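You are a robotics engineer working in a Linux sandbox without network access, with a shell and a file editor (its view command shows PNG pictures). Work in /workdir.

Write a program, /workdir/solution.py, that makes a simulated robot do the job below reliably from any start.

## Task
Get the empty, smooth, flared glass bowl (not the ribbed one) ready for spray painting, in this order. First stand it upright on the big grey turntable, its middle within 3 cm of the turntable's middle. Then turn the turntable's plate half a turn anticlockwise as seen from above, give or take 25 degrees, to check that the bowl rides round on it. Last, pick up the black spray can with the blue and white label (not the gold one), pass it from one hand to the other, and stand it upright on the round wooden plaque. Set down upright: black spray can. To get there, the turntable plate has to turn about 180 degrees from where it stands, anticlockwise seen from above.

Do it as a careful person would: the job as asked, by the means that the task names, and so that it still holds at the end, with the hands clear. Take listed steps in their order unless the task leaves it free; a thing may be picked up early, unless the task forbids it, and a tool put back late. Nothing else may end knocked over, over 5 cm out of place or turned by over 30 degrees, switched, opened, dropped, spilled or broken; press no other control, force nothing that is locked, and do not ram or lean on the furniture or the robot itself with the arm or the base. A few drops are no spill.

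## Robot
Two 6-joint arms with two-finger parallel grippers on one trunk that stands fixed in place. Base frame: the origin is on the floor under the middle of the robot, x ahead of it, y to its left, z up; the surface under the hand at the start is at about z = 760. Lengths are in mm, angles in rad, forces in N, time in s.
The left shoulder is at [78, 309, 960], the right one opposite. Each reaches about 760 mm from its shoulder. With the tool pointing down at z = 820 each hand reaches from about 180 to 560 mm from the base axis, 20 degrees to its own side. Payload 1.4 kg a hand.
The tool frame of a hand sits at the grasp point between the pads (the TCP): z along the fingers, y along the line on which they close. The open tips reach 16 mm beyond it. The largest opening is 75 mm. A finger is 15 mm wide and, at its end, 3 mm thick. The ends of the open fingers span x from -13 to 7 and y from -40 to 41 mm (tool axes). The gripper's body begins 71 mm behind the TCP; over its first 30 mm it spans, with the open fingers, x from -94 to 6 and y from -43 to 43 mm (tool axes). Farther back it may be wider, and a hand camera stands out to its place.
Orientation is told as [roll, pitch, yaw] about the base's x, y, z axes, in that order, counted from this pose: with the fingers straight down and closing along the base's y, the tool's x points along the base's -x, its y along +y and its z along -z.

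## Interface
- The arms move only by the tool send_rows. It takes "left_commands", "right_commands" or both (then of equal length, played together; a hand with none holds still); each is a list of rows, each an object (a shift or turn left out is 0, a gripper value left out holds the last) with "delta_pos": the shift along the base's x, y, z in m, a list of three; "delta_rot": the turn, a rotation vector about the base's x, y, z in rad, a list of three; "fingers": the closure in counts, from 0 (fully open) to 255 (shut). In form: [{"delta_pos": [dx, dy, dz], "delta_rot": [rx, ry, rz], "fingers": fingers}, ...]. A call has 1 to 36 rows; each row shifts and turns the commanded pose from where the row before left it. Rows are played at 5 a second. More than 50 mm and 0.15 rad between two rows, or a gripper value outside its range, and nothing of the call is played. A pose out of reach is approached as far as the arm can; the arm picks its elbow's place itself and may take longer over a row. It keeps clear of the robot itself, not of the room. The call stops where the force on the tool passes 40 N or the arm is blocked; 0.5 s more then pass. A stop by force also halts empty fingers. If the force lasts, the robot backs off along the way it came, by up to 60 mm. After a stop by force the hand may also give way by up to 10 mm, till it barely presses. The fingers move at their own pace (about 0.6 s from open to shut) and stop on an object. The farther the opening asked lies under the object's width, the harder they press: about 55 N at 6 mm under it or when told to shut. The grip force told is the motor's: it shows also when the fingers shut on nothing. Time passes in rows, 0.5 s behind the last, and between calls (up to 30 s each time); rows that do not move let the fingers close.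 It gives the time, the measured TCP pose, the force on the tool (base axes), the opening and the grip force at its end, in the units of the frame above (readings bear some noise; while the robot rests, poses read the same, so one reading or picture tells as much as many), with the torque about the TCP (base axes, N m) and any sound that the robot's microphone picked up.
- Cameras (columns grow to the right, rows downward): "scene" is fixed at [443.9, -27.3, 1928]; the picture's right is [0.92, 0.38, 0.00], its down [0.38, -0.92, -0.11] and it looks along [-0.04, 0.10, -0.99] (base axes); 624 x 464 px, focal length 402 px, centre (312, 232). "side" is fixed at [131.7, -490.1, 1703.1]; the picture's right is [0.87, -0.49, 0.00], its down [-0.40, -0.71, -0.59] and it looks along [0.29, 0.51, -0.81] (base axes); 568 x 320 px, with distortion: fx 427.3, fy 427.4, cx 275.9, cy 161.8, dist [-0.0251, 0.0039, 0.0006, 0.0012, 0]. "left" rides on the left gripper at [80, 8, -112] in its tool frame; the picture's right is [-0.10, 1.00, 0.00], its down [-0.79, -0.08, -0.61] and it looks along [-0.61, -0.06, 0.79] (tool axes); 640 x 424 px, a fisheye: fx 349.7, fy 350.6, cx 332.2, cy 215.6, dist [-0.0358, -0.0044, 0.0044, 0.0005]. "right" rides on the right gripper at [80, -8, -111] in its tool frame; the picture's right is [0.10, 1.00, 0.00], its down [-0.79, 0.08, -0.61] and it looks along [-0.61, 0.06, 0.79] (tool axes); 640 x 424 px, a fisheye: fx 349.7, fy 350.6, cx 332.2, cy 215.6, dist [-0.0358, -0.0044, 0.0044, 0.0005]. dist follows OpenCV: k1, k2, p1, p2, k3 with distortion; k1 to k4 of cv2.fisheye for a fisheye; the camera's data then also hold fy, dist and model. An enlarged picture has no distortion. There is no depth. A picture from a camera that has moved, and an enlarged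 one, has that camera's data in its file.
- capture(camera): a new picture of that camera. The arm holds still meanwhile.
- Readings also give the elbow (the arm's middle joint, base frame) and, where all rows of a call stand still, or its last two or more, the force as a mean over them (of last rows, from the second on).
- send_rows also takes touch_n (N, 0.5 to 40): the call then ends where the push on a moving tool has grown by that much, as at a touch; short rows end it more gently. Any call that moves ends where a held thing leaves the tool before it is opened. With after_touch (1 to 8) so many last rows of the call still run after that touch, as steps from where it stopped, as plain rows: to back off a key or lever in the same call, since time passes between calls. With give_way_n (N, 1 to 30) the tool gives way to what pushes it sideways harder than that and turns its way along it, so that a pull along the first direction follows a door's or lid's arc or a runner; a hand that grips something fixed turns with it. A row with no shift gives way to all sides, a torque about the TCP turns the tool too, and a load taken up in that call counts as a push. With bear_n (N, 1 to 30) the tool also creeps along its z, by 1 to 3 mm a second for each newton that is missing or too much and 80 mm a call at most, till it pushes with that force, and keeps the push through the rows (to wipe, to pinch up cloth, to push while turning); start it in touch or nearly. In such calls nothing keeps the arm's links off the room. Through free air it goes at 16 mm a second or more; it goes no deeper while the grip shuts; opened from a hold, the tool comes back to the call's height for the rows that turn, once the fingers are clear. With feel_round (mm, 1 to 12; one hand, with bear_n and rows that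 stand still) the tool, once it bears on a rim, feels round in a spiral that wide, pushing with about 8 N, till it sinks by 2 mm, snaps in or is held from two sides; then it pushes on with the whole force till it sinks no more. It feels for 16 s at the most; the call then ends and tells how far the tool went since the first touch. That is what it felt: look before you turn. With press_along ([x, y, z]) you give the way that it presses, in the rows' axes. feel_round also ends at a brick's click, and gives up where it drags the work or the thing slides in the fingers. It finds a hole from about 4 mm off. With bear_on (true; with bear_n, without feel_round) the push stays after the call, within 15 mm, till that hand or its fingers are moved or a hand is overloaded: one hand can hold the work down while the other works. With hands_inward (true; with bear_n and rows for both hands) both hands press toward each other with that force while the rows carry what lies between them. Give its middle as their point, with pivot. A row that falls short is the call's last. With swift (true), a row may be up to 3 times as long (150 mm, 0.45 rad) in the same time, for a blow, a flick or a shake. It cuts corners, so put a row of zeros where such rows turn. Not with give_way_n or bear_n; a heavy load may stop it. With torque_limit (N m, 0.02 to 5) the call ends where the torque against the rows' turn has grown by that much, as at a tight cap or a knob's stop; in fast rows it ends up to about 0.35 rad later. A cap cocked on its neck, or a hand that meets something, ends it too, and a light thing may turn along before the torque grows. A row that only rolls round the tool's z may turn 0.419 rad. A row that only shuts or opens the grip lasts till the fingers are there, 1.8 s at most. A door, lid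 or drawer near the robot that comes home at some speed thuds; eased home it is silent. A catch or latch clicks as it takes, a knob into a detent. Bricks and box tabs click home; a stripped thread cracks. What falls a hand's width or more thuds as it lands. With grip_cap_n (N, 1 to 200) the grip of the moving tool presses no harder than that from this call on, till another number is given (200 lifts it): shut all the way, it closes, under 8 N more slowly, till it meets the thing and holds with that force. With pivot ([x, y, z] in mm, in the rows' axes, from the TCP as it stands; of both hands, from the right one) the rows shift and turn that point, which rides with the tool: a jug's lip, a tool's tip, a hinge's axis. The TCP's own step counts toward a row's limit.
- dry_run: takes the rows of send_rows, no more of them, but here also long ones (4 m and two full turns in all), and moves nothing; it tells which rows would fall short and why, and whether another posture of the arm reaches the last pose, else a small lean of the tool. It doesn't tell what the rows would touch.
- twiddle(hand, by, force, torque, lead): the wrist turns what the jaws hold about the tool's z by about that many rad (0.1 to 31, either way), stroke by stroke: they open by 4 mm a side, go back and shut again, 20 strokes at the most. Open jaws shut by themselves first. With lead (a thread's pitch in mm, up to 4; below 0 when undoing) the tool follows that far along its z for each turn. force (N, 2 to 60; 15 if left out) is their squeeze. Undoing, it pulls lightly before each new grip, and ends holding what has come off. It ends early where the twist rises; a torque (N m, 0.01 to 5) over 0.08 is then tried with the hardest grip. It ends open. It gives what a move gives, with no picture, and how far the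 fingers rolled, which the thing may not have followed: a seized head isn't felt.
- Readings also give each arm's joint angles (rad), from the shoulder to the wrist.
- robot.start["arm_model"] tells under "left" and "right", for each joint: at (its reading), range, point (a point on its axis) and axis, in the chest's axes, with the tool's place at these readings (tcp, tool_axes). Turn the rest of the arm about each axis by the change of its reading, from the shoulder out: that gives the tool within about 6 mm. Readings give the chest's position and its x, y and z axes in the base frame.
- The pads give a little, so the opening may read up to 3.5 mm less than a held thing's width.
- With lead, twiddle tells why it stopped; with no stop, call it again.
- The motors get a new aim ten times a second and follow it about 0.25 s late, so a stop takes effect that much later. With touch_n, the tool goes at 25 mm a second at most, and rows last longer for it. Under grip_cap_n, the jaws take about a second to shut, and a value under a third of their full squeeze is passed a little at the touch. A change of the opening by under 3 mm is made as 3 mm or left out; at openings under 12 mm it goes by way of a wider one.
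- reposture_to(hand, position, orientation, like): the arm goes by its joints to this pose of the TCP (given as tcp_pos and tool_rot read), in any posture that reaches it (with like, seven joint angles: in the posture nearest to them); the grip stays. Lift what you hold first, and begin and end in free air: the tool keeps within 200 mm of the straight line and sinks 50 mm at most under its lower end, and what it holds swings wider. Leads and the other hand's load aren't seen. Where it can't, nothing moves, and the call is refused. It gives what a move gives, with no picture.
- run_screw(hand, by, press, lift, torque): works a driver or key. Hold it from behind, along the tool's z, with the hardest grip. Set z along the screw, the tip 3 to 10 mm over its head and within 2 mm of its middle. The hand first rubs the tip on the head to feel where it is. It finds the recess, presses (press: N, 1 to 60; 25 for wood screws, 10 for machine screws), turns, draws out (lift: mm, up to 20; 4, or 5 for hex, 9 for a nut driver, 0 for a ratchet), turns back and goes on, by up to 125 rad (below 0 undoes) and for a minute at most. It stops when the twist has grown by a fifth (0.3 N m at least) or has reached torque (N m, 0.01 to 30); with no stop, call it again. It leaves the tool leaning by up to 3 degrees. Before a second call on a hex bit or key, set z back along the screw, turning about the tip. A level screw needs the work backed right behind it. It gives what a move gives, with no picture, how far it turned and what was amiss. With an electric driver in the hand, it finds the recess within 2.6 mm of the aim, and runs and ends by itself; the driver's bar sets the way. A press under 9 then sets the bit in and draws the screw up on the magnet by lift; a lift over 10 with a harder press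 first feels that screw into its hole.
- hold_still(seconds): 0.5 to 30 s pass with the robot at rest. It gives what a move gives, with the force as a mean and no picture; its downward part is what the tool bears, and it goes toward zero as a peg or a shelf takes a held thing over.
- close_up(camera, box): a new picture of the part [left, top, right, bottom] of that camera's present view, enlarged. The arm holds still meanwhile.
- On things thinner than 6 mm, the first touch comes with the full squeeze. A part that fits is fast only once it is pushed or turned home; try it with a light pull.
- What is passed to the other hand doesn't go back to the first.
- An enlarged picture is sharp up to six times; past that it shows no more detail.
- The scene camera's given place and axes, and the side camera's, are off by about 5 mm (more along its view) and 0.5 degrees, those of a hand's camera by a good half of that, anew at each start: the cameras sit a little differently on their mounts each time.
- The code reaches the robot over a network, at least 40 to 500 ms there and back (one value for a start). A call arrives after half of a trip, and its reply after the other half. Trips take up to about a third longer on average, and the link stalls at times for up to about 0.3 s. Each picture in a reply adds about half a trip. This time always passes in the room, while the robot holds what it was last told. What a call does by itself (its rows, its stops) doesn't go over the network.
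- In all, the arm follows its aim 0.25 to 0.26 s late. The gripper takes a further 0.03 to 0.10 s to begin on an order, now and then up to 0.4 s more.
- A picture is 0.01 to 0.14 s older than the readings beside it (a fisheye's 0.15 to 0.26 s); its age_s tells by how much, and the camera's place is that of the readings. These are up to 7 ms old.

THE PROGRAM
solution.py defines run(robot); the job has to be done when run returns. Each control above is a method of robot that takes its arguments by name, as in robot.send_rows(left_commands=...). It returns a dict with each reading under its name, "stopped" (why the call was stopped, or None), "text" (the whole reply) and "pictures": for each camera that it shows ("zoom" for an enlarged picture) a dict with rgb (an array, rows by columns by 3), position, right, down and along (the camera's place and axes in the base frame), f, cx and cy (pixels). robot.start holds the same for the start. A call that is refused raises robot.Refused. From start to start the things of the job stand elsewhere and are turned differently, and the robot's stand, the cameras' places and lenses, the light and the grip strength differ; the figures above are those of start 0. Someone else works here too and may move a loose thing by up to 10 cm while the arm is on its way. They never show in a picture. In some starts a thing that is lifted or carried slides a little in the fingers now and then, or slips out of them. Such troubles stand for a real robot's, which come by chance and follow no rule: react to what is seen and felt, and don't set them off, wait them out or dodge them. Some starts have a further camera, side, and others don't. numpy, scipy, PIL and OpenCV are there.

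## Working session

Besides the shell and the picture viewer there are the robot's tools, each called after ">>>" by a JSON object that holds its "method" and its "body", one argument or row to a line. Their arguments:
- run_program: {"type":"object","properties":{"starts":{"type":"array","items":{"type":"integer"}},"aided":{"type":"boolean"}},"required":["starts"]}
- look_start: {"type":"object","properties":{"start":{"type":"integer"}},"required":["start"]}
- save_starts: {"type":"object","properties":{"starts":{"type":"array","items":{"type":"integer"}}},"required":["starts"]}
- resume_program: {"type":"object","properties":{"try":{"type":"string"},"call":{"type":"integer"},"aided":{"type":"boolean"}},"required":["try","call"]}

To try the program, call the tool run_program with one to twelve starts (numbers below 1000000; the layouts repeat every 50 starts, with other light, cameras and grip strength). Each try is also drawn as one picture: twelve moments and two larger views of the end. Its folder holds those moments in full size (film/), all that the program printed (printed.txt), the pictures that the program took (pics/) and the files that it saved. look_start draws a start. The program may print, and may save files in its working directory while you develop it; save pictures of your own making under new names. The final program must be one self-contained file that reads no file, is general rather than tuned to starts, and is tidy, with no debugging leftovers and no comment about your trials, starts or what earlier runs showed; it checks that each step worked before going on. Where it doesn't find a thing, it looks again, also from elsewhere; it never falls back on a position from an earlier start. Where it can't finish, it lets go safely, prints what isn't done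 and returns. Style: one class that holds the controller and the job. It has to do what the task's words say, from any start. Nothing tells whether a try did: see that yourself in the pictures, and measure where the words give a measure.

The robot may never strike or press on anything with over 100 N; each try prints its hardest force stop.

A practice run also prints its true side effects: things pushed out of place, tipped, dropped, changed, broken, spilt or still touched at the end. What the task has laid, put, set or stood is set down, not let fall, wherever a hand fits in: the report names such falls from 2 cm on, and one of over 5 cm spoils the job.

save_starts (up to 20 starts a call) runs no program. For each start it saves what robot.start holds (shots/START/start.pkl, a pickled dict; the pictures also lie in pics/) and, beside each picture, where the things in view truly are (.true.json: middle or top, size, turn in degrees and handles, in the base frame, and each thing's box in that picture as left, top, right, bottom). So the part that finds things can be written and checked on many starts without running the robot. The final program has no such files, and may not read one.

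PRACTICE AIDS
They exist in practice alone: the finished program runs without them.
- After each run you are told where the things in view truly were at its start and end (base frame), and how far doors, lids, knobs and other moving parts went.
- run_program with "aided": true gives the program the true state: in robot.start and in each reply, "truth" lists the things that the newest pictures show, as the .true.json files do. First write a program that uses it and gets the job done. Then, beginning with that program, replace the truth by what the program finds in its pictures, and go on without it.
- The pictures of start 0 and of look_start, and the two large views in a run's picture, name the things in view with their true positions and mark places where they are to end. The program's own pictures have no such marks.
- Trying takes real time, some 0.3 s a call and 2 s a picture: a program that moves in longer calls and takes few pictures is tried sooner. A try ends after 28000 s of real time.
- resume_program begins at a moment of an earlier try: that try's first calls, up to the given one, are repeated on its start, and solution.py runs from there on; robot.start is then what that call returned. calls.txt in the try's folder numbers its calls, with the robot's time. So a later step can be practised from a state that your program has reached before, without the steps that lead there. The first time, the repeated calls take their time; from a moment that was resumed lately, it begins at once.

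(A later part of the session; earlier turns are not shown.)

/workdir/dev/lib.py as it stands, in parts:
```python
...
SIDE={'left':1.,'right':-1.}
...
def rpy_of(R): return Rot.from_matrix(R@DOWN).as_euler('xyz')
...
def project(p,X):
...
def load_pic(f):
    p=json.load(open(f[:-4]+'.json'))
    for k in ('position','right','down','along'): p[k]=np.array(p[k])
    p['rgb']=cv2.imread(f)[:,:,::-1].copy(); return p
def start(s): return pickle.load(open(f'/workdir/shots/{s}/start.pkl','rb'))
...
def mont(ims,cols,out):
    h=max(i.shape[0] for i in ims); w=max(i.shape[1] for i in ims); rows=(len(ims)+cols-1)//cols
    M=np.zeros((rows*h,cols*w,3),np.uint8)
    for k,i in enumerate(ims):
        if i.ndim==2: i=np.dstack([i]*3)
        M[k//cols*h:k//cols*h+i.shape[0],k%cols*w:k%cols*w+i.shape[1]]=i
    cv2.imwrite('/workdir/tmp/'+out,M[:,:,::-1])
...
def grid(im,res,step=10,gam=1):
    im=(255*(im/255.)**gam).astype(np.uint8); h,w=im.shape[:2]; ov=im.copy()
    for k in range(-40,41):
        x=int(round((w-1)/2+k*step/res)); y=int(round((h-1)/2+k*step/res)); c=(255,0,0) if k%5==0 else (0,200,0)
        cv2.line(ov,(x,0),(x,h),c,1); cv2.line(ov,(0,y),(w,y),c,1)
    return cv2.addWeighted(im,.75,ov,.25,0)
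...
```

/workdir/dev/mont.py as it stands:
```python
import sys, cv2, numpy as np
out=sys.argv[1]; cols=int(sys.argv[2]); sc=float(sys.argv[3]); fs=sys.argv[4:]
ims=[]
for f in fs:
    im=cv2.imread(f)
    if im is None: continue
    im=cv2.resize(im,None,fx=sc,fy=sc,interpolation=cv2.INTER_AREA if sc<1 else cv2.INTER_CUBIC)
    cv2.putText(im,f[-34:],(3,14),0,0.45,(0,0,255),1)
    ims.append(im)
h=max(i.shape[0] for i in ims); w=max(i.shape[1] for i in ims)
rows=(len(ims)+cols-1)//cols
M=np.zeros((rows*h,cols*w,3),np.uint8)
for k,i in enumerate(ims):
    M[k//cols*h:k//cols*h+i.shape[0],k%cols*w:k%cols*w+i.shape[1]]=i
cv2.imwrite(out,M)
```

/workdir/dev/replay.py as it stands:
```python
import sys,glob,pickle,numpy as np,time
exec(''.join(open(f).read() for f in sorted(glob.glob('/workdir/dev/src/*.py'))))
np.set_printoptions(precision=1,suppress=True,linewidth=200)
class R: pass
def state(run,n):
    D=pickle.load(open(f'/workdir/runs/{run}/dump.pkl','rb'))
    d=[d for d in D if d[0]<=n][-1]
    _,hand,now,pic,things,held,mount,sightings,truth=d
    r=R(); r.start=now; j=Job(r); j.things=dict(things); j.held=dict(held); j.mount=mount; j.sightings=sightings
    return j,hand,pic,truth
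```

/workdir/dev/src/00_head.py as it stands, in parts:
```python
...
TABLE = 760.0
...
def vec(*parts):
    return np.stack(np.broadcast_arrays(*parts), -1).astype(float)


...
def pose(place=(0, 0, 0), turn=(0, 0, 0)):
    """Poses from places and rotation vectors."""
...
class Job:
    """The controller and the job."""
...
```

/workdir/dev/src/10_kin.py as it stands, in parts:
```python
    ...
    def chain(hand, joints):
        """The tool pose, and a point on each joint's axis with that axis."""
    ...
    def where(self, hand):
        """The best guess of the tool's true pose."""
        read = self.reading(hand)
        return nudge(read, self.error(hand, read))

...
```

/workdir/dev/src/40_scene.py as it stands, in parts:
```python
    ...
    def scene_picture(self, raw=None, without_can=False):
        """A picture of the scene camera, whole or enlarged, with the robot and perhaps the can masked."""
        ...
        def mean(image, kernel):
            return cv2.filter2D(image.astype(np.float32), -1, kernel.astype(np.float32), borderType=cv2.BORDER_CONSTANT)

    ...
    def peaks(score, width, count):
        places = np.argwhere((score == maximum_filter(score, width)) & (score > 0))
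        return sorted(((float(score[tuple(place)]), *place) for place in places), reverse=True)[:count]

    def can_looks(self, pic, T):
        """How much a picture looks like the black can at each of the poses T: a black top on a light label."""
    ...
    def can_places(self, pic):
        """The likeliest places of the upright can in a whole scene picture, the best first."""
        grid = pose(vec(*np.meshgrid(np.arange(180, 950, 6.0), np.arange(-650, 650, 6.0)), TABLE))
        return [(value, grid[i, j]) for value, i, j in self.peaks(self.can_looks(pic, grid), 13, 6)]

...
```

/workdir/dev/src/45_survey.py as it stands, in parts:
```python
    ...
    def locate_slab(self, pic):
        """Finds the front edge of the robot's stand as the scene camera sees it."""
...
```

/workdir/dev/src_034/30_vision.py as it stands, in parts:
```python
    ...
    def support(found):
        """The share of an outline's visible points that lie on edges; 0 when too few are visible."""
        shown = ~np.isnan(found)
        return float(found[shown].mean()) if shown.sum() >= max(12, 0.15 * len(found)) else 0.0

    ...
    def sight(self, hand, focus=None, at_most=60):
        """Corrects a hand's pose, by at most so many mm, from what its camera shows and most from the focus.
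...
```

>>> {"method": "run_program", "body": {
  "starts": [150,151,153,154,156,157],
  "aided": true
}}

```text
start 150: the program ran to its end; ended at 354 s after 168 calls; force stops 0; side effects: none; picture: runs/036_start150/film.png
truly, at the start (base frame, mm): flared bowl middle [665.0, 94.0, 807.0], turned 68.0 degrees; turntable top [678.0, -192.0, 786.0], turned -90.0 degrees; turntable plate middle [678.0, -192.0, 782.0], turned to 0.0 degrees (shut 0.0, open 360.0); black spray paint can middle [328.0, 215.0, 873.0], turned -43.0 degrees; round wooden plaque middle [455.0, -229.0, 766.0], turned 119.0 degrees; black can trigger middle [306.0, 236.0, 960.0], turned to -0.0 degrees (shut 0.0, open 17.0)
truly, at the end (base frame, mm): flared bowl middle [679.0, -197.0, 833.0], turned 85.0 degrees; turntable top [678.0, -192.0, 786.0], turned -99.0 degrees; turntable plate middle [678.0, -192.0, 782.0], turned to -8.6 degrees (shut 0.0, open 360.0); black spray paint can middle [328.0, 215.0, 873.0], turned -43.0 degrees; round wooden plaque middle [455.0, -229.0, 766.0], turned 119.0 degrees
truly, parts that move: turntable plate turns from 0 (shut) to 360 (open) degrees: 0 at the start, -11.3 to 0 on the way, -8.6 at the end; black can trigger turns from 0 (shut) to 17 (open) degrees: -0 at the start, -0 to -0 on the way, -0 at the end; outlet switch turns from -14 (shut) to 14 (open) degrees: 14 at the start, 14 to 14 on the way, 14 at the end; wire stand turns from 0 (shut) to 60 (open) degrees: -0 at the start, -0 to -0 on the way, -0 at the end; loaded glue stick slides from 0 (shut) to 100 (open) mm: 30 at the start, 30 to 30 on the way, 30 at the end; glue gun trigger turns from 0 (shut) to 18 (open) degrees: -0 at the start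, -0 to -0 on the way, -0 at the end
edge drop 17
Setback: the bowl has slipped out of the right hand.
Setback: the bowl is not where it was seen.
solution.py", line 1666, in run
    try: j.run()
         ~~~~~^^
  File "solution.py", line 1584, in run
    steps[0][1]()
    ~~~~~~~~~~~^^
  File "solution.py", line 1686, in turn_plate
    s.log('STOP'); raise RuntimeError('stop')
                   ^^^^^^^^^^^^^^^^^^^^^^^^^^
RuntimeError: stop

start 151: the program ran to its end; ended at 345 s after 159 calls; force stops 0; side effects: none; picture: runs/036_start151/film.png
truly, at the start (base frame, mm): flared bowl middle [670.0, 80.0, 807.0], turned -98.0 degrees; turntable top [678.0, -192.0, 786.0], turned -90.0 degrees; turntable plate middle [678.0, -192.0, 782.0], turned to 0.0 degrees (shut 0.0, open 360.0); black spray paint can middle [367.0, 219.0, 873.0], turned 99.0 degrees; round wooden plaque middle [482.0, -140.0, 766.0], turned -123.0 degrees; black can trigger middle [372.0, 189.0, 960.0], turned to -0.0 degrees (shut 0.0, open 17.0)
truly, at the end (base frame, mm): flared bowl middle [679.0, -192.0, 833.0], turned -80.0 degrees; turntable top [678.0, -192.0, 786.0], turned -111.0 degrees; turntable plate middle [678.0, -192.0, 782.0], turned to -20.6 degrees (shut 0.0, open 360.0); black spray paint can middle [367.0, 219.0, 873.0], turned 99.0 degrees; round wooden plaque middle [482.0, -140.0, 766.0], turned -123.0 degrees
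truly, parts that move: turntable plate turns from 0 (shut) to 360 (open) degrees: 0 at the start, -21.3 to 0 on the way, -20.6 at the end; black can trigger turns from 0 (shut) to 17 (open) degrees: -0 at the start, -0 to -0 on the way, -0 at the end; outlet switch turns from -14 (shut) to 14 (open) degrees: 14 at the start, 14 to 14 on the way, 14 at the end; wire stand turns from 0 (shut) to 60 (open) degrees: -0 at the start, -0 to -0 on the way, -0 at the end; loaded glue stick slides from 0 (shut) to 100 (open) mm: 30 at the start, 30 to 30 on the way, 30 at the end; glue gun trigger turns from 0 (shut) to 18 (open) degrees: -0 at the start, -0 to -0 on the way, -0 at the end
edge drop 17
Setback: the bowl has slipped out of the right hand.
solution.py", line 1666, in run
    try: j.run()
         ~~~~~^^
  File "solution.py", line 1584, in run
    steps[0][1]()
    ~~~~~~~~~~~^^
  File "solution.py", line 1686, in turn_plate
    s.log('STOP'); raise RuntimeError('stop')
                   ^^^^^^^^^^^^^^^^^^^^^^^^^^
RuntimeError: stop

start 153: the program ran to its end; ended at 201 s after 104 calls; force stops 0; side effects: none; picture: runs/036_start153/film.png
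truly, at the start (base frame, mm): flared bowl middle [577.0, 38.0, 807.0], turned -113.0 degrees; turntable top [578.0, -242.0, 786.0], turned -90.0 degrees; turntable plate middle [578.0, -242.0, 782.0], turned to 0.0 degrees (shut 0.0, open 360.0); black spray paint can middle [367.0, 41.0, 873.0], turned -95.0 degrees; round wooden plaque middle [295.0, -181.0, 766.0], turned -33.0 degrees; black can trigger middle [370.0, 72.0, 960.0], turned to -0.0 degrees (shut 0.0, open 17.0); ribbed bowl middle [588.0, 302.0, 804.0], turned -90.0 degrees; bag of wooden balls middle [596.0, 322.0, 776.0], its own corners [[530.0, 280.0, 774.0], [593.0, 245.0, 770.0], [657.0, 353.0, 802.0], [593.0, 389.0, 805.0]], 86% lying open; sanding block middle [495.0, -585.0, 775.0], turned -15.0 degrees
truly, at the end (base frame, mm): flared bowl middle [582.0, -244.0, 833.0], turned -60.0 degrees; turntable top [578.0, -242.0, 786.0], turned -65.0 degrees; turntable plate middle [578.0, -242.0, 782.0], turned to 25.2 degrees (shut 0.0, open 360.0); black spray paint can middle [367.0, 41.0, 873.0], turned -95.0 degrees; round wooden plaque middle [295.0, -181.0, 766.0], turned -33.0 degrees
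truly, parts that move: turntable plate turns from 0 (shut) to 360 (open) degrees: 0 at the start, 0 to 25.3 on the way, 25.2 at the end; black can trigger turns from 0 (shut) to 17 (open) degrees: -0 at the start, -0 to -0 on the way, -0 at the end; outlet switch turns from -14 (shut) to 14 (open) degrees: 14 at the start, 14 to 14 on the way, 14 at the end; wire stand turns from 0 (shut) to 60 (open) degrees: -0 at the start, -0 to -0 on the way, -0 at the end; glue gun trigger turns from 0 (shut) to 18 (open) degrees: -0 at the start, -0 to -0 on the way, -0 at the end; loaded glue stick slides from 0 (shut) to 100 (open) mm: 30 at the start, 30 to 30 on the way, 30 at the end
edge drop 6
Setback: the bowl has slipped out of the right hand.
solution.py", line 1666, in run
    try: j.run()
         ~~~~~^^
  File "solution.py", line 1584, in run
    steps[0][1]()
    ~~~~~~~~~~~^^
  File "solution.py", line 1686, in turn_plate
    s.log('STOP'); raise RuntimeError('stop')
                   ^^^^^^^^^^^^^^^^^^^^^^^^^^
RuntimeError: stop

start 154: the program ran to its end; ended at 190 s after 117 calls; force stops 0; side effects: none; picture: runs/036_start154/film.png
truly, at the start (base frame, mm): flared bowl middle [544.0, -306.0, 807.0], turned -145.0 degrees; turntable top [344.0, -544.0, 786.0], turned -135.0 degrees; turntable plate middle [344.0, -544.0, 782.0], turned to 0.0 degrees (shut 0.0, open 360.0); black spray paint can middle [313.0, -96.0, 873.0], turned 40.0 degrees; round wooden plaque middle [173.0, -243.0, 766.0], turned 158.0 degrees; black can trigger middle [289.0, -116.0, 960.0], turned to -0.0 degrees (shut 0.0, open 17.0)
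truly, at the end (base frame, mm): flared bowl middle [329.0, -544.0, 833.0], turned -114.0 degrees; turntable top [344.0, -544.0, 786.0], turned -154.0 degrees; turntable plate middle [344.0, -544.0, 782.0], turned to -18.8 degrees (shut 0.0, open 360.0); black spray paint can middle [313.0, -96.0, 873.0], turned 40.0 degrees; round wooden plaque middle [173.0, -243.0, 766.0], turned 158.0 degrees; outlet switch middle [185.0, -765.0, 798.0], turned to 14.0 degrees (shut -14.0, open 14.0); sanding block middle [43.0, -728.0, 775.0], turned -60.0 degrees; glue gun plug middle [241.0, -820.0, 801.0], turned -135.0 degrees
truly, parts that move: turntable plate turns from 0 (shut) to 360 (open) degrees: 0 at the start, -27.6 to 0 on the way, -18.8 at the end; black can trigger turns from 0 (shut) to 17 (open) degrees: -0 at the start, -0 to -0 on the way, -0 at the end; outlet switch turns from -14 (shut) to 14 (open) degrees: 14 at the start, 14 to 14 on the way, 14 at the end; wire stand turns from 0 (shut) to 60 (open) degrees: -0 at the start, -0 to -0 on the way, -0 at the end; glue gun trigger turns from 0 (shut) to 18 (open) degrees: -0 at the start, -0 to -0 on the way, -0 at the end; loaded glue stick slides from 0 (shut) to 100 (open) mm: 30 at the start, 30 to 30 on the way, 30 at the end
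edge drop 20
Setback: the bowl has slipped out of the right hand.
solution.py", line 1666, in run
    try: j.run()
         ~~~~~^^
  File "solution.py", line 1584, in run
    steps[0][1]()
    ~~~~~~~~~~~^^
  File "solution.py", line 1686, in turn_plate
    s.log('STOP'); raise RuntimeError('stop')
                   ^^^^^^^^^^^^^^^^^^^^^^^^^^
RuntimeError: stop

start 156: the program ran to its end; ended at 260 s after 149 calls; force stops 0; side effects: none; picture: runs/036_start156/film.png
truly, at the start (base frame, mm): flared bowl middle [724.0, 125.0, 807.0], turned 177.0 degrees; turntable top [678.0, -192.0, 786.0], turned -90.0 degrees; turntable plate middle [678.0, -192.0, 782.0], turned to 0.0 degrees (shut 0.0, open 360.0); black spray paint can middle [356.0, 223.0, 873.0], turned 86.0 degrees; round wooden plaque middle [399.0, -9.0, 766.0], turned -14.0 degrees; black can trigger middle [354.0, 192.0, 960.0], turned to -0.0 degrees (shut 0.0, open 17.0)
truly, at the end (base frame, mm): flared bowl middle [677.0, -195.0, 833.0], turned 156.0 degrees; turntable top [678.0, -192.0, 786.0], turned -102.0 degrees; turntable plate middle [678.0, -192.0, 782.0], turned to -12.2 degrees (shut 0.0, open 360.0); black spray paint can middle [356.0, 223.0, 873.0], turned 86.0 degrees; round wooden plaque middle [399.0, -9.0, 766.0], turned -14.0 degrees
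truly, parts that move: turntable plate turns from 0 (shut) to 360 (open) degrees: 0 at the start, -13 to 0 on the way, -12.2 at the end; black can trigger turns from 0 (shut) to 17 (open) degrees: -0 at the start, -0 to -0 on the way, -0 at the end; wire stand turns from 0 (shut) to 60 (open) degrees: -0 at the start, -0 to -0 on the way, -0 at the end; glue gun trigger turns from 0 (shut) to 18 (open) degrees: -0 at the start, -0 to -0 on the way, -0 at the end; loaded glue stick slides from 0 (shut) to 100 (open) mm: 30 at the start, 30 to 30 on the way, 30 at the end; outlet switch turns from -14 (shut) to 14 (open) degrees: 14 at the start, 14 to 14 on the way, 14 at the end
edge drop 16
Setback: the bowl has slipped out of the right hand.
solution.py", line 1666, in run
    try: j.run()
         ~~~~~^^
  File "solution.py", line 1584, in run
    steps[0][1]()
    ~~~~~~~~~~~^^
  File "solution.py", line 1686, in turn_plate
    s.log('STOP'); raise RuntimeError('stop')
                   ^^^^^^^^^^^^^^^^^^^^^^^^^^
RuntimeError: stop

start 157: the program ran to its end; ended at 334 s after 116 calls; force stops 0; side effects: none; picture: runs/036_start157/film.png
truly, at the start (base frame, mm): flared bowl middle [526.0, 142.0, 807.0], turned 172.0 degrees; turntable top [528.0, -142.0, 786.0], turned -90.0 degrees; turntable plate middle [528.0, -142.0, 782.0], turned to 0.0 degrees (shut 0.0, open 360.0); black spray paint can middle [212.0, 146.0, 873.0], turned -15.0 degrees; round wooden plaque middle [298.0, -115.0, 766.0], turned -36.0 degrees; black can trigger middle [182.0, 154.0, 960.0], turned to -0.0 degrees (shut 0.0, open 17.0); ribbed bowl middle [538.0, 402.0, 804.0], turned -90.0 degrees; bag of wooden balls middle [546.0, 422.0, 776.0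], its own corners [[480.0, 380.0, 774.0], [543.0, 345.0, 770.0], [607.0, 453.0, 802.0], [543.0, 489.0, 805.0]], 86% lying open; sanding block middle [445.0, -485.0, 775.0], turned -15.0 degrees; outlet switch middle [572.0, -410.0, 798.0], turned to 14.0 degrees (shut -14.0, open 14.0)
truly, at the end (base frame, mm): flared bowl middle [526.0, 142.0, 807.0], turned 172.0 degrees; turntable top [528.0, -142.0, 786.0], turned -90.0 degrees; turntable plate middle [528.0, -142.0, 782.0], turned to 0.0 degrees (shut 0.0, open 360.0); black spray paint can middle [212.0, 146.0, 873.0], turned -15.0 degrees; round wooden plaque middle [298.0, -115.0, 766.0], turned -36.0 degrees; black can trigger middle [182.0, 154.0, 960.0], turned to -0.0 degrees (shut 0.0, open 17.0)
truly, parts that move: turntable plate turns from 0 (shut) to 360 (open) degrees: 0 at the start, 0 to 0 on the way, 0 at the end; black can trigger turns from 0 (shut) to 17 (open) degrees: -0 at the start, -0 to -0 on the way, -0 at the end; outlet switch turns from -14 (shut) to 14 (open) degrees: 14 at the start, 14 to 14 on the way, 14 at the end; wire stand turns from 0 (shut) to 60 (open) degrees: -0 at the start, -0 to -0 on the way, -0 at the end; glue gun trigger turns from 0 (shut) to 18 (open) degrees: -0 at the start, -0 to -0 on the way, -0 at the end; loaded glue stick slides from 0 (shut) to 100 (open) mm: 30 at the start, 30 to 30 on the way, 30 at the end
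Setback: the can is nowhere to be seen.
Setback: the bowl is not where it was seen.
Setback: the bowl is not where it was seen.
Setback: the bowl is not where it was seen.
Setback: the bowl is not where it was seen.
Not done: the bowl is not on the turntable's middle; the plate has not made its half turn; the can is not passed over and stood on the plaque.
```

```bash
cd /workdir; grep -v '   [lr] ' runs/036_start157/log.txt | grep -v ANCHOR | cut -c1-200 | head -50; ls runs/036_start157/pics | head -20; ls -d runs/*start7 runs/*start57 runs/*start107
```

```text
#4 t15 SURVEY
#6 t15 INSPECT plate sup 0.79 at [ 540.  -141.7  786. ] | vs true [12.   0.3  0. ] tilt 0.0/None z0
#7 t15 INSPECT can sup 0.19 at [505.9 391.1 760. ] | vs true [293.9 245.1   0.5] tilt 0.0/0 z760.0 dyaw 16
#8 t15 INSPECT can sup 0.03 at [822.6 133.8 760. ] | vs true [610.6 -12.2   0.5] tilt 0.0/0 z760.0 dyaw 17
#9 t15 INSPECT can sup 0.01 at [ 178.9 -269.8  760. ] | vs true [ -33.1 -415.8    0.5] tilt 0.0/0 z760.0 dyaw -119
#10 t15 INSPECT can sup 0.06 at [162.3 212.3 760. ] | vs true [-49.7  66.3   0.5] tilt 0.0/0 z760.0 dyaw 105
#11 t15 INSPECT can sup 0.00 at [ 181. -122.  760.] | vs true [ -31.  -268.     0.5] tilt 0.0/0 z760.0 dyaw -88
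#12 t15 INSPECT can sup 0.03 at [163.1 292.8 760. ] | vs true [-48.9 146.8   0.5] tilt 0.0/0 z760.0 dyaw 104
#13 t15 INSPECT can sup 0.47 at [427.5  89.3 793. ] | vs true [107.  -23.4 -80. ] tilt 90.0/0 z760.0 dyaw 88
#14 t15 INSPECT can sup 0.33 at [414.4  93.9 793. ] | vs true [ 93.7 -19.3 -80. ] tilt 90.0/0 z760.0 dyaw 88
#15 t15 INSPECT can sup 0.33 at [650.4 544.7 793. ] | vs true [372.1 306.5 -80. ] tilt 90.0/0 z760.0 dyaw 159
#16 t15 INSPECT can sup 0.16 at [404.1 166.  793. ] | vs true [ 82.9  50.9 -80. ] tilt 90.0/0 z760.0 dyaw -91
#32 t126 SAY Setback: the can is nowhere to be seen.
#32 t126 SURVEY
#34 t126 INSPECT plate sup 0.69 at [ 542.8 -143.6  786. ] | vs true [14.8 -1.6 -0. ] tilt 0.0/None z0
#35 t126 INSPECT can sup 0.20 at [505.7 391.3 760. ] | vs true [293.7 245.3   0.5] tilt 0.0/0 z760.0 dyaw 16
#36 t126 INSPECT can sup 0.06 at [830.  137.8 760. ] | vs true [618.   -8.2   0.5] tilt 0.0/0 z760.0 dyaw 87
#37 t126 INSPECT can sup 0.00 at [196.4 212.6 760. ] | vs true [-15.6  66.6   0.5] tilt 0.0/0 z760.0 dyaw -75
#38 t126 INSPECT can sup 0.04 at [ 874.5 -122.9  760. ] | vs true [ 662.5 -268.9    0.5] tilt 0.0/0 z760.0 dyaw -64
#39 t126 INSPECT can sup 0.09 at [880.  -46.2 760. ] | vs true [ 668.  -192.2    0.5] tilt 0.0/0 z760.0 dyaw -166
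#40 t126 INSPECT can sup 0.79 at [228.2 148.6 760. ] | vs true [16.2  2.6  0.5] tilt 0.0/0 z760.0 dyaw -0
#41 t126 INSPECT plaque sup 0.90 at [ 312.1 -112.6  760. ] | vs true [14.1  2.4 -0. ] tilt 0.0/0 z760.0
#42 t126 INSPECT bowl sup 0.87 at [541.7 140.7 760. ] | vs true [15.7 -1.3  0. ] tilt 0.0/0 z760.0
#43 t126 TURN 0.0 true 0.0 left 3
#43 t126 CALIBRATE left
#47 t156 SIGHT left None sup 0.78 change [22.   6.9 -5.9] [ 3.6 -0.2 -0.5] err [22.1  6.9 -5.9] [ 3.6 -0.2 -0.5] 
#50 t163 SIGHT left None sup 0.74 change [-1.9 -2.6 -1.2] [0.7 2.4 0.5] err [17.3  5.  -6.2] [ 2.1  1.9 -0.8] 
#51 t171 CALIBRATE right
#54 t180 SIGHT right None sup 0.57 change [13.3  0.6  6.8] [ 0.4 -1.9 -2.6] err [13.4  0.6  6.8] [ 0.4 -1.9 -2.6] 
#57 t189 SIGHT right None sup 0.73 change [ 1.4 -4.9 -6.7] [ 0.8  1.5 -0.7] err [ 8.7  3.1 -4.7] [ 3.6 -1.6 -3.2] 
#58 t197 PLACE_BOWL
#58 t197 TAKE right bowl [-61.5 -50.2  81. ]z[ 4.4  4.4 -7.9]
#62 t208 SIGHT right bowl sup 0.60 change [-0.6 -3.2 -4.5] [-1.   1.1  0.1] err [12.  -0.2  5.7] [ 2.3  0.3 -1.8] | vs true [15.7 -1.3  0. ] tilt 0.0/0 z760.0
#66 t214 SIGHT right bowl sup 0.70 REJECTED change [0.  0.1 0.2] [ 0.  0. -0.] err [12.2 -0.4  5.9] [ 2.4  0.4 -1.8] | vs true [15.7 -1.3  0. ] tilt 0.0/0 z760.0
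#66 t214 SAY Setback: the bowl is not where it was seen.
#70 t230 SURVEY
#72 t230 INSPECT plate sup 0.82 at [ 539.9 -141.6  786. ] | vs true [11.9  0.4  0. ] tilt 0.0/None z0
#73 t230 INSPECT can sup 0.84 at [228.2 148.7 760. ] | vs true [16.2  2.7  0.5] tilt 0.0/0 z760.0 dyaw -0
#74 t230 INSPECT plaque sup 0.91 at [ 312.1 -112.6  760. ] | vs true [14.1  2.4 -0. ] tilt 0.0/0 z760.0
#75 t230 INSPECT bowl sup 0.88 at [541.6 140.7 760. ] | vs true [15.6 -1.3  0. ] tilt 0.0/0 z760.0
#76 t230 TURN 1.4 true 0.0 left 3
#76 t230 PLACE_BOWL
#76 t230 TAKE right bowl [-61.5 -50.2  81. ]z[ 4.4  4.4 -7.9]
#80 t246 SIGHT right bowl sup 0.60 change [ 0.3 -0.9 -0.5] [-0.2 -0.   0.2] err [12.5 -1.1  6.1] [ 2.1  0.2 -1.5] | vs true [15.6 -1.3  0. ] tilt 0.0/0 z760.0
#83 t251 SIGHT right bowl sup 0.72 REJECTED change [0.  0.1 0.1] [ 0.  0. -0.] err [12.7 -1.2  6.2] [ 2.2  0.2 -1.5] | vs true [15.6 -1.3  0. ] tilt 0.0/0 z760.0
#83 t251 SAY Setback: the bowl is not where it was seen.
#86 t265 SURVEY
#88 t265 INSPECT plate sup 0.71 at [ 543.  -143.7  786. ] | vs true [15.  -1.7 -0. ] tilt 0.0/None z0
#89 t265 INSPECT can sup 0.83 at [228.2 148.7 760. ] | vs true [16.2  2.7  0.5] tilt 0.0/0 z760.0 dyaw -0
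#90 t265 INSPECT plaque sup 0.91 at [ 312.1 -112.6  760. ] | vs true [14.1  2.4 -0. ] tilt 0.0/0 z760.0
000_left.json
000_left.png
000_right.json
000_right.png
000_scene.json
000_scene.png
000_side.json
000_side.png
007_scene.json
007_scene.png
008_zoom.json
008_zoom.png
009_zoom.json
009_zoom.png
010_zoom.json
010_zoom.png
011_zoom.json
011_zoom.png
013_zoom.json
013_zoom.png
runs/007_start7
runs/011_start7
runs/019_start57
runs/023_start57
runs/025_start107
runs/026_start107
```

View /workdir/runs/036_start157/film.png

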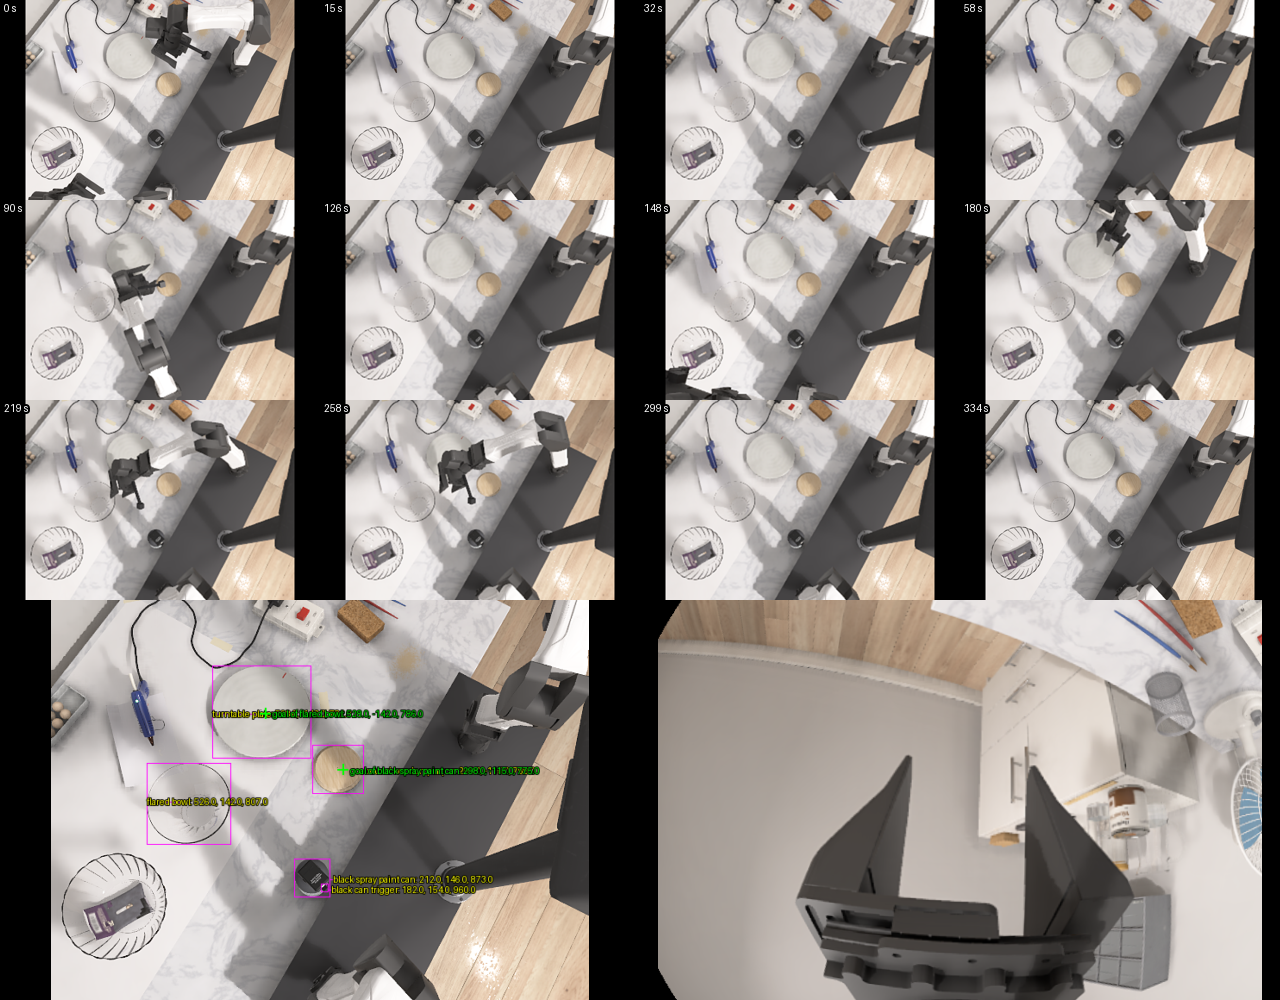

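```bash
cd /workdir; python3 dev/mont.py tmp/m.png 2 1 runs/036_start157/v062.jpg runs/036_start157/v066.jpg runs/036_start157/v080.jpg runs/036_start157/v083.jpg; sed -n '/^#58 .*TAKE/,/^#67/p' runs/036_start157/log.txt | cut -c1-220
```

```text
#58 t197 TAKE right bowl [-61.5 -50.2  81. ]z[ 4.4  4.4 -7.9]
#59 t199   r 5r f65 at [ 130. -524. 1103.] moved [-1.   0.8  0.3] [ 0.1 -0.  -0.1] B0.0/-0.3 F [ 1. -0.  0.] w 56.0  
#59 t199 ANCHOR30 right [ 0.3  0.5 -0.5] [ 0.2 -0.1  0.1] 0.05
#60 t207   r 32r  at [433.  53. 890.] miss [-1.4 -1.5 -0.3] [-0.3 -0.2 -0.1] B0.0/0.2 F [-2. -2.  1.] w 56.0  
#62 t208 SIGHT right bowl sup 0.60 change [-0.6 -3.2 -4.5] [-1.   1.1  0.1] err [12.  -0.2  5.7] [ 2.3  0.3 -1.8] | vs true [15.7 -1.3  0. ] tilt 0.0/0 z760.0
#63 t210   r 1r  at [435.  58. 892.] miss [-0.6 -0.4 -1.7] [-0.3  0.3  0. ] B0.0/0.8 F [2. 0. 0.] w 56.0  
#64 t213   r 9r  at [447.  70. 871.] miss [-1.  -1.3  0.5] [-0.2  0.2  0.1] B0.0/1.2 F [-4. -4.  0.] w 56.0  
#66 t214 SIGHT right bowl sup 0.70 REJECTED change [0.  0.1 0.2] [ 0.  0. -0.] err [12.2 -0.4  5.9] [ 2.4  0.4 -1.8] | vs true [15.7 -1.3  0. ] tilt 0.0/0 z760.0
#66 t214 SAY Setback: the bowl is not where it was seen.
#67 t218   r 5r  at [449.  73. 873.] miss [1.3 3.  1.8] [ 0.5 -0.7 -0.3] B0.0/0.2 F [-0. -0.  2.] w 56.0  
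```

View /workdir/tmp/m.png

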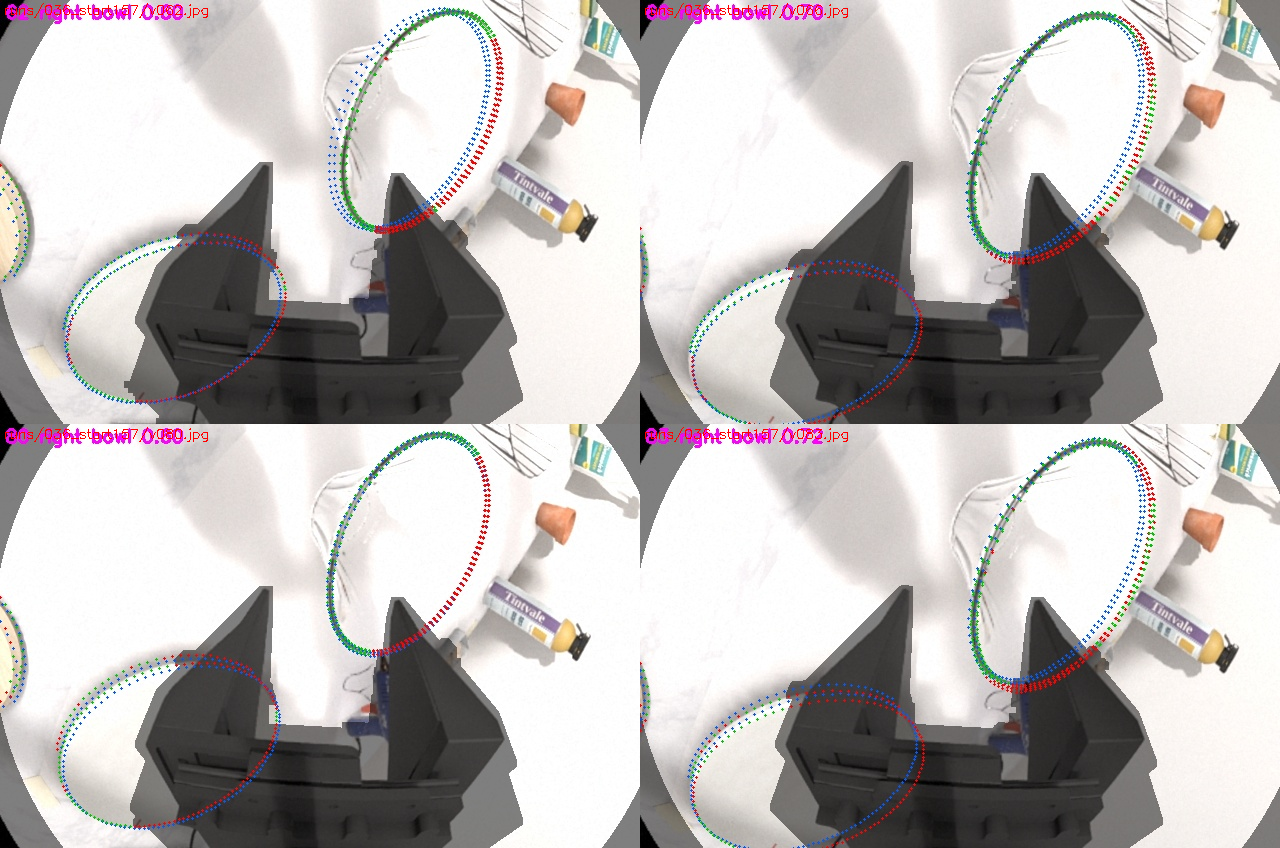

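```bash
cd /workdir/dev; cat > t52.py <<'E'
from replay import *
import lib
j,_,_,_=state('036_start157',20)
q=lib.load_pic('/workdir/runs/036_start157/pics/007_scene.png')
for hand in SIDE:
    T=j.chain(hand,[1.25*SIDE[hand],-0.35,1.65,1.25,0,0])[0]
    j.now[hand+'_tcp_pos']=T[:3,3]; j.now[hand+'_tool_rot']=lib.rpy_of(T[:3,:3])
j.things={}
pic=j.scene_picture(q); j.locate_slab(pic); print(j.slab,pic['eye'])
ims=[]
for p in (pic,j.scene_picture(q)):
    print([(round(v,2),T[:2,3]) for v,T in j.can_places(p)], j.can_looks(p,pose((228,148.6,760))))
    u,v=j.project(p,np.array([228,148.6,930.])).astype(int)
    for im in (p['rgb'],(p['black']*255).astype(np.uint8)):
        ims.append(cv2.resize(im[v-50:v+50,u-50:u+50],None,fx=4,fy=4,interpolation=cv2.INTER_NEAREST))
lib.mont(ims,4,'m.png')
E
python3 t52.py
```

```text
[ 55.5   0.  826.5] [ 171.3  214.5 1893.4]
[(0.76, array([504., 382.])), (0.43, array([828., 136.])), (0.41, array([ 180., -254.])), (0.38, array([180., 208.])), (0.37, array([ 186., -122.])), (0.37, array([180., 298.]))] 0.2859037
[(0.76, array([504., 382.])), (0.43, array([828., 136.])), (0.34, array([204., 208.])), (0.33, array([ 882., -128.])), (0.33, array([882., -44.])), (0.33, array([240., 148.]))] 0.28313023
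```

View /workdir/tmp/m.png

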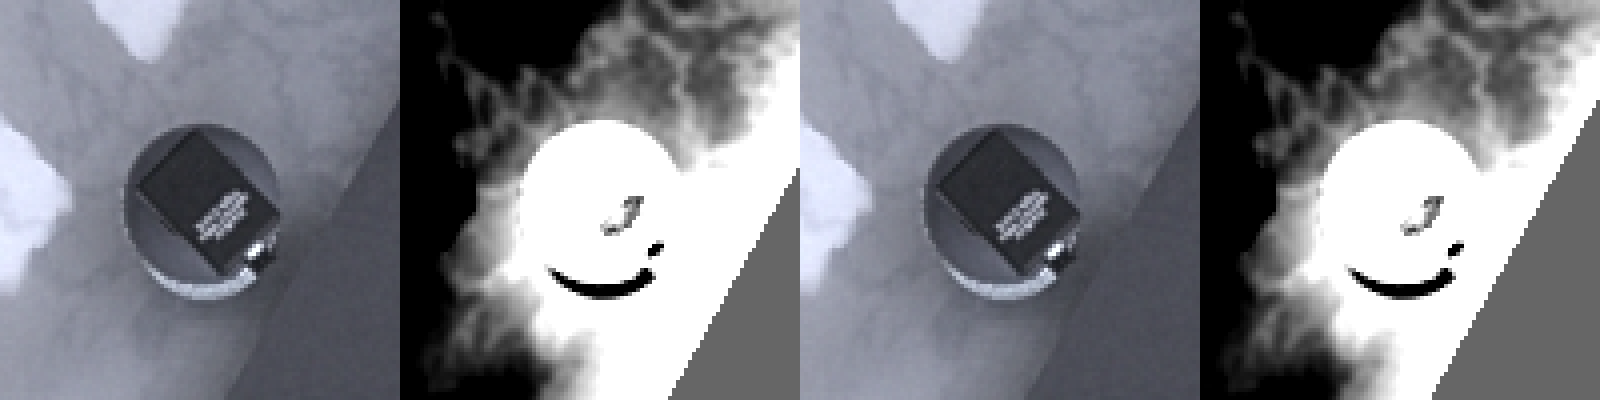

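```bash
cd /workdir/dev; cat > t53.py <<'E'
from replay import *
import lib,re,os
def dataset():
    out=[]
    for run in sorted(glob.glob('/workdir/runs/0*_start*')):
        if not os.path.exists(run+'/log.txt') or not os.path.exists(run+'/dump.pkl'): continue
        log=open(run+'/log.txt').read()
        head=log.split('TURN ')[0]
        ms=re.findall(r'INSPECT can sup ([\d.]+) at \[([^\]]*)\]',head)
        if not ms: continue
        sup,p=max((float(a),b) for a,b in ms)
        if sup<0.5: continue
        fs=sorted(glob.glob(run+'/pics/*_scene.png'))
        if len(fs)<2: continue
        out.append((os.path.basename(run),fs[1],np.array(p.split(),float)))
    seen={}
    for o in out: seen[o[0].split('start')[1]]=o
    return list(seen.values())
class R: pass
def job():
    r=R(); r.start=dict(lib.start(0)); j=Job(r)
    for hand in SIDE:
        T=j.chain(hand,[1.25*SIDE[hand],-0.35,1.65,1.25,0,0])[0]
        j.now[hand+'_tcp_pos']=T[:3,3]; j.now[hand+'_tool_rot']=lib.rpy_of(T[:3,:3])
    return j
def overview(f):
    j=job(); q=lib.load_pic(f); pic=j.scene_picture(q); j.locate_slab(pic); return j,j.scene_picture(q)
def blacks(pic,levels):
    colour=cv2.GaussianBlur(pic['rgb'].astype(np.float32),(0,0),0.8)
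    grey=colour.mean(-1)/np.percentile(colour.mean(-1)[~pic['hidden']],70)
    warm=(colour[...,0]-colour[...,2])/(colour.mean(-1)+20); warm-=np.median(warm[(grey>0.9)&~pic['hidden']])
    return [np.where(pic['hidden'],0.4,np.clip((l-grey)/w,0,1)*np.clip((0.3-np.abs(warm))/0.1,0,1)).astype(np.float32) for l,w in levels]
if __name__=='__main__':
    D=dataset(); print(len(D)); grid=pose(vec(*np.meshgrid(np.arange(180,950,6.0),np.arange(-650,650,6.0)),TABLE))
    res=[]
    for run,f,p in D:
        j,pic=overview(f); S=[]
        for b in blacks(pic,[(0.68,0.15),(0.56,0.13),(0.46,0.11)]):
            pic['black']=b; S.append(j.can_looks(pic,grid))
        row=[]
        for s in (S[0],S[1],S[2],np.maximum(S[0],S[1]),np.max(S,0)):
            P=j.peaks(s,13,30); k=[i for i,(v,a,b) in enumerate(P) if norm(grid[a,b,:2,3]-p[:2])<22]
            row.append((k[0],round(P[k[0]][0],2)) if k else (99,0))
        res.append(row)
        if max(r[0] for r in row)>1 or row[0][1]<0.6: print(run,p[:2],row,flush=True)
    res=np.array(res); print('mean rank',res[...,0].mean(0),'max',res[...,0].max(0),'min score',res[...,1].min(0)*100,'mean',res[...,1].mean(0)*100)
E
time python3 t53.py
```

```text
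119
011_start7 [204.  149.8] [(0, 0.58), (0, 0.64), (0, 0.67), (0, 0.64), (0, 0.67)]
023_start57 [217.1 148.1] [(2, 0.49), (0, 0.65), (0, 0.7), (1, 0.65), (1, 0.7)]
026_start107 [214.7 145.2] [(2, 0.43), (0, 0.65), (0, 0.66), (1, 0.65), (1, 0.66)]
036_start157 [228.2 148.6] [(5, 0.33), (0, 0.75), (0, 0.75), (1, 0.75), (1, 0.75)]
mean rank [0.1 0.  0.  0.  0. ] max [5. 0. 1. 1. 1.] min score [33. 64. 60. 64. 66.] mean [92.4 92.1 85.4 94.6 94.8]
real	0m51.541s
user	0m51.170s
sys	0m1.600s
```

```bash
cd /workdir/dev; cat > t54.py <<'E'
from replay import *
import lib,os,re
def setup(run,n):
    j,hand,pic,truth=state(run,n)
    fs=sorted(glob.glob(f'/workdir/runs/{run}/pics/*_{hand}.png'))
    for f in fs:
        q=lib.load_pic(f)
        if norm(q['position']-np.array(pic['position']))<0.05 : raw=q; break
    else: return None
    class Rb:
        def capture(s,camera): return {'pictures':{camera:raw}}
    j.robot=Rb(); j.pause=lambda *a,**k:None
    return j,hand
if __name__=='__main__':
  for n in (66,83):
    j,hand=setup('036_start157',n)
    al=j.align
    for k in (1,0.3,0.1,0.03):
        def align(pic,outline,pivot,spread,seeds=1500):
            r=al(pic,outline,pivot,spread*k,seeds); print('    ',k,r[0][:3],np.degrees(r[0][3:]),f'{j.support(r[2]):.2f}'); return r
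        j.align=align; keep=list(j.sightings[hand])
        print(n,k,j.sight(hand,'bowl',12)); j.sightings[hand]=keep
E
python3 t54.py
```

```text
     1 [-3.5  0.1  2. ] [ 0.7 -2.9 -0.5] 0.69
     1 [ 0.8  0.5 -2. ] [ 0.8 -0.7 -0. ] 0.70
66 1 False
     0.3 [-0.5  1.   0.7] [ 0.1 -0.2 -0.2] 0.70
     0.3 [-0.1  0.  -0.3] [ 0.2 -0.4 -0. ] 0.64
66 0.3 True
     0.1 [-0.3  0.9  0.7] [ 0.1 -0.  -0.2] 0.70
     0.1 [ 0.1  0.1 -0.3] [ 0.1 -0.1 -0. ] 0.65
66 0.1 True
     0.03 [-0.2  0.9  0.5] [ 0.1  0.  -0.2] 0.69
     0.03 [ 0.   0.1 -0. ] [ 0. -0.  0.] 0.65
66 0.03 True
     1 [-2.6 -1.9  3.2] [ 0.2 -3.   0.3] 0.71
     1 [ 1.8  1.1 -3. ] [ 0.9 -0.6 -0. ] 0.72
83 1 False
     0.3 [ 0.2 -0.9  1.9] [-0.3 -0.6  0.4] 0.66
     0.3 [-1.1 -0.2 -0.2] [ 0.9 -1.3  0. ] 0.60
83 0.3 True
     0.1 [ 0.7 -0.7  1.6] [-0.3 -0.1  0.4] 0.67
     0.1 [ 0.3  0.2 -0.6] [ 0.2 -0.1 -0. ] 0.64
83 0.1 True
     0.03 [0.4 0.4 0.9] [ 0.  -0.  -0.1] 0.64
     0.03 [ 0.1  0.  -0.1] [ 0. -0. -0.] 0.64
83 0.03 True
```

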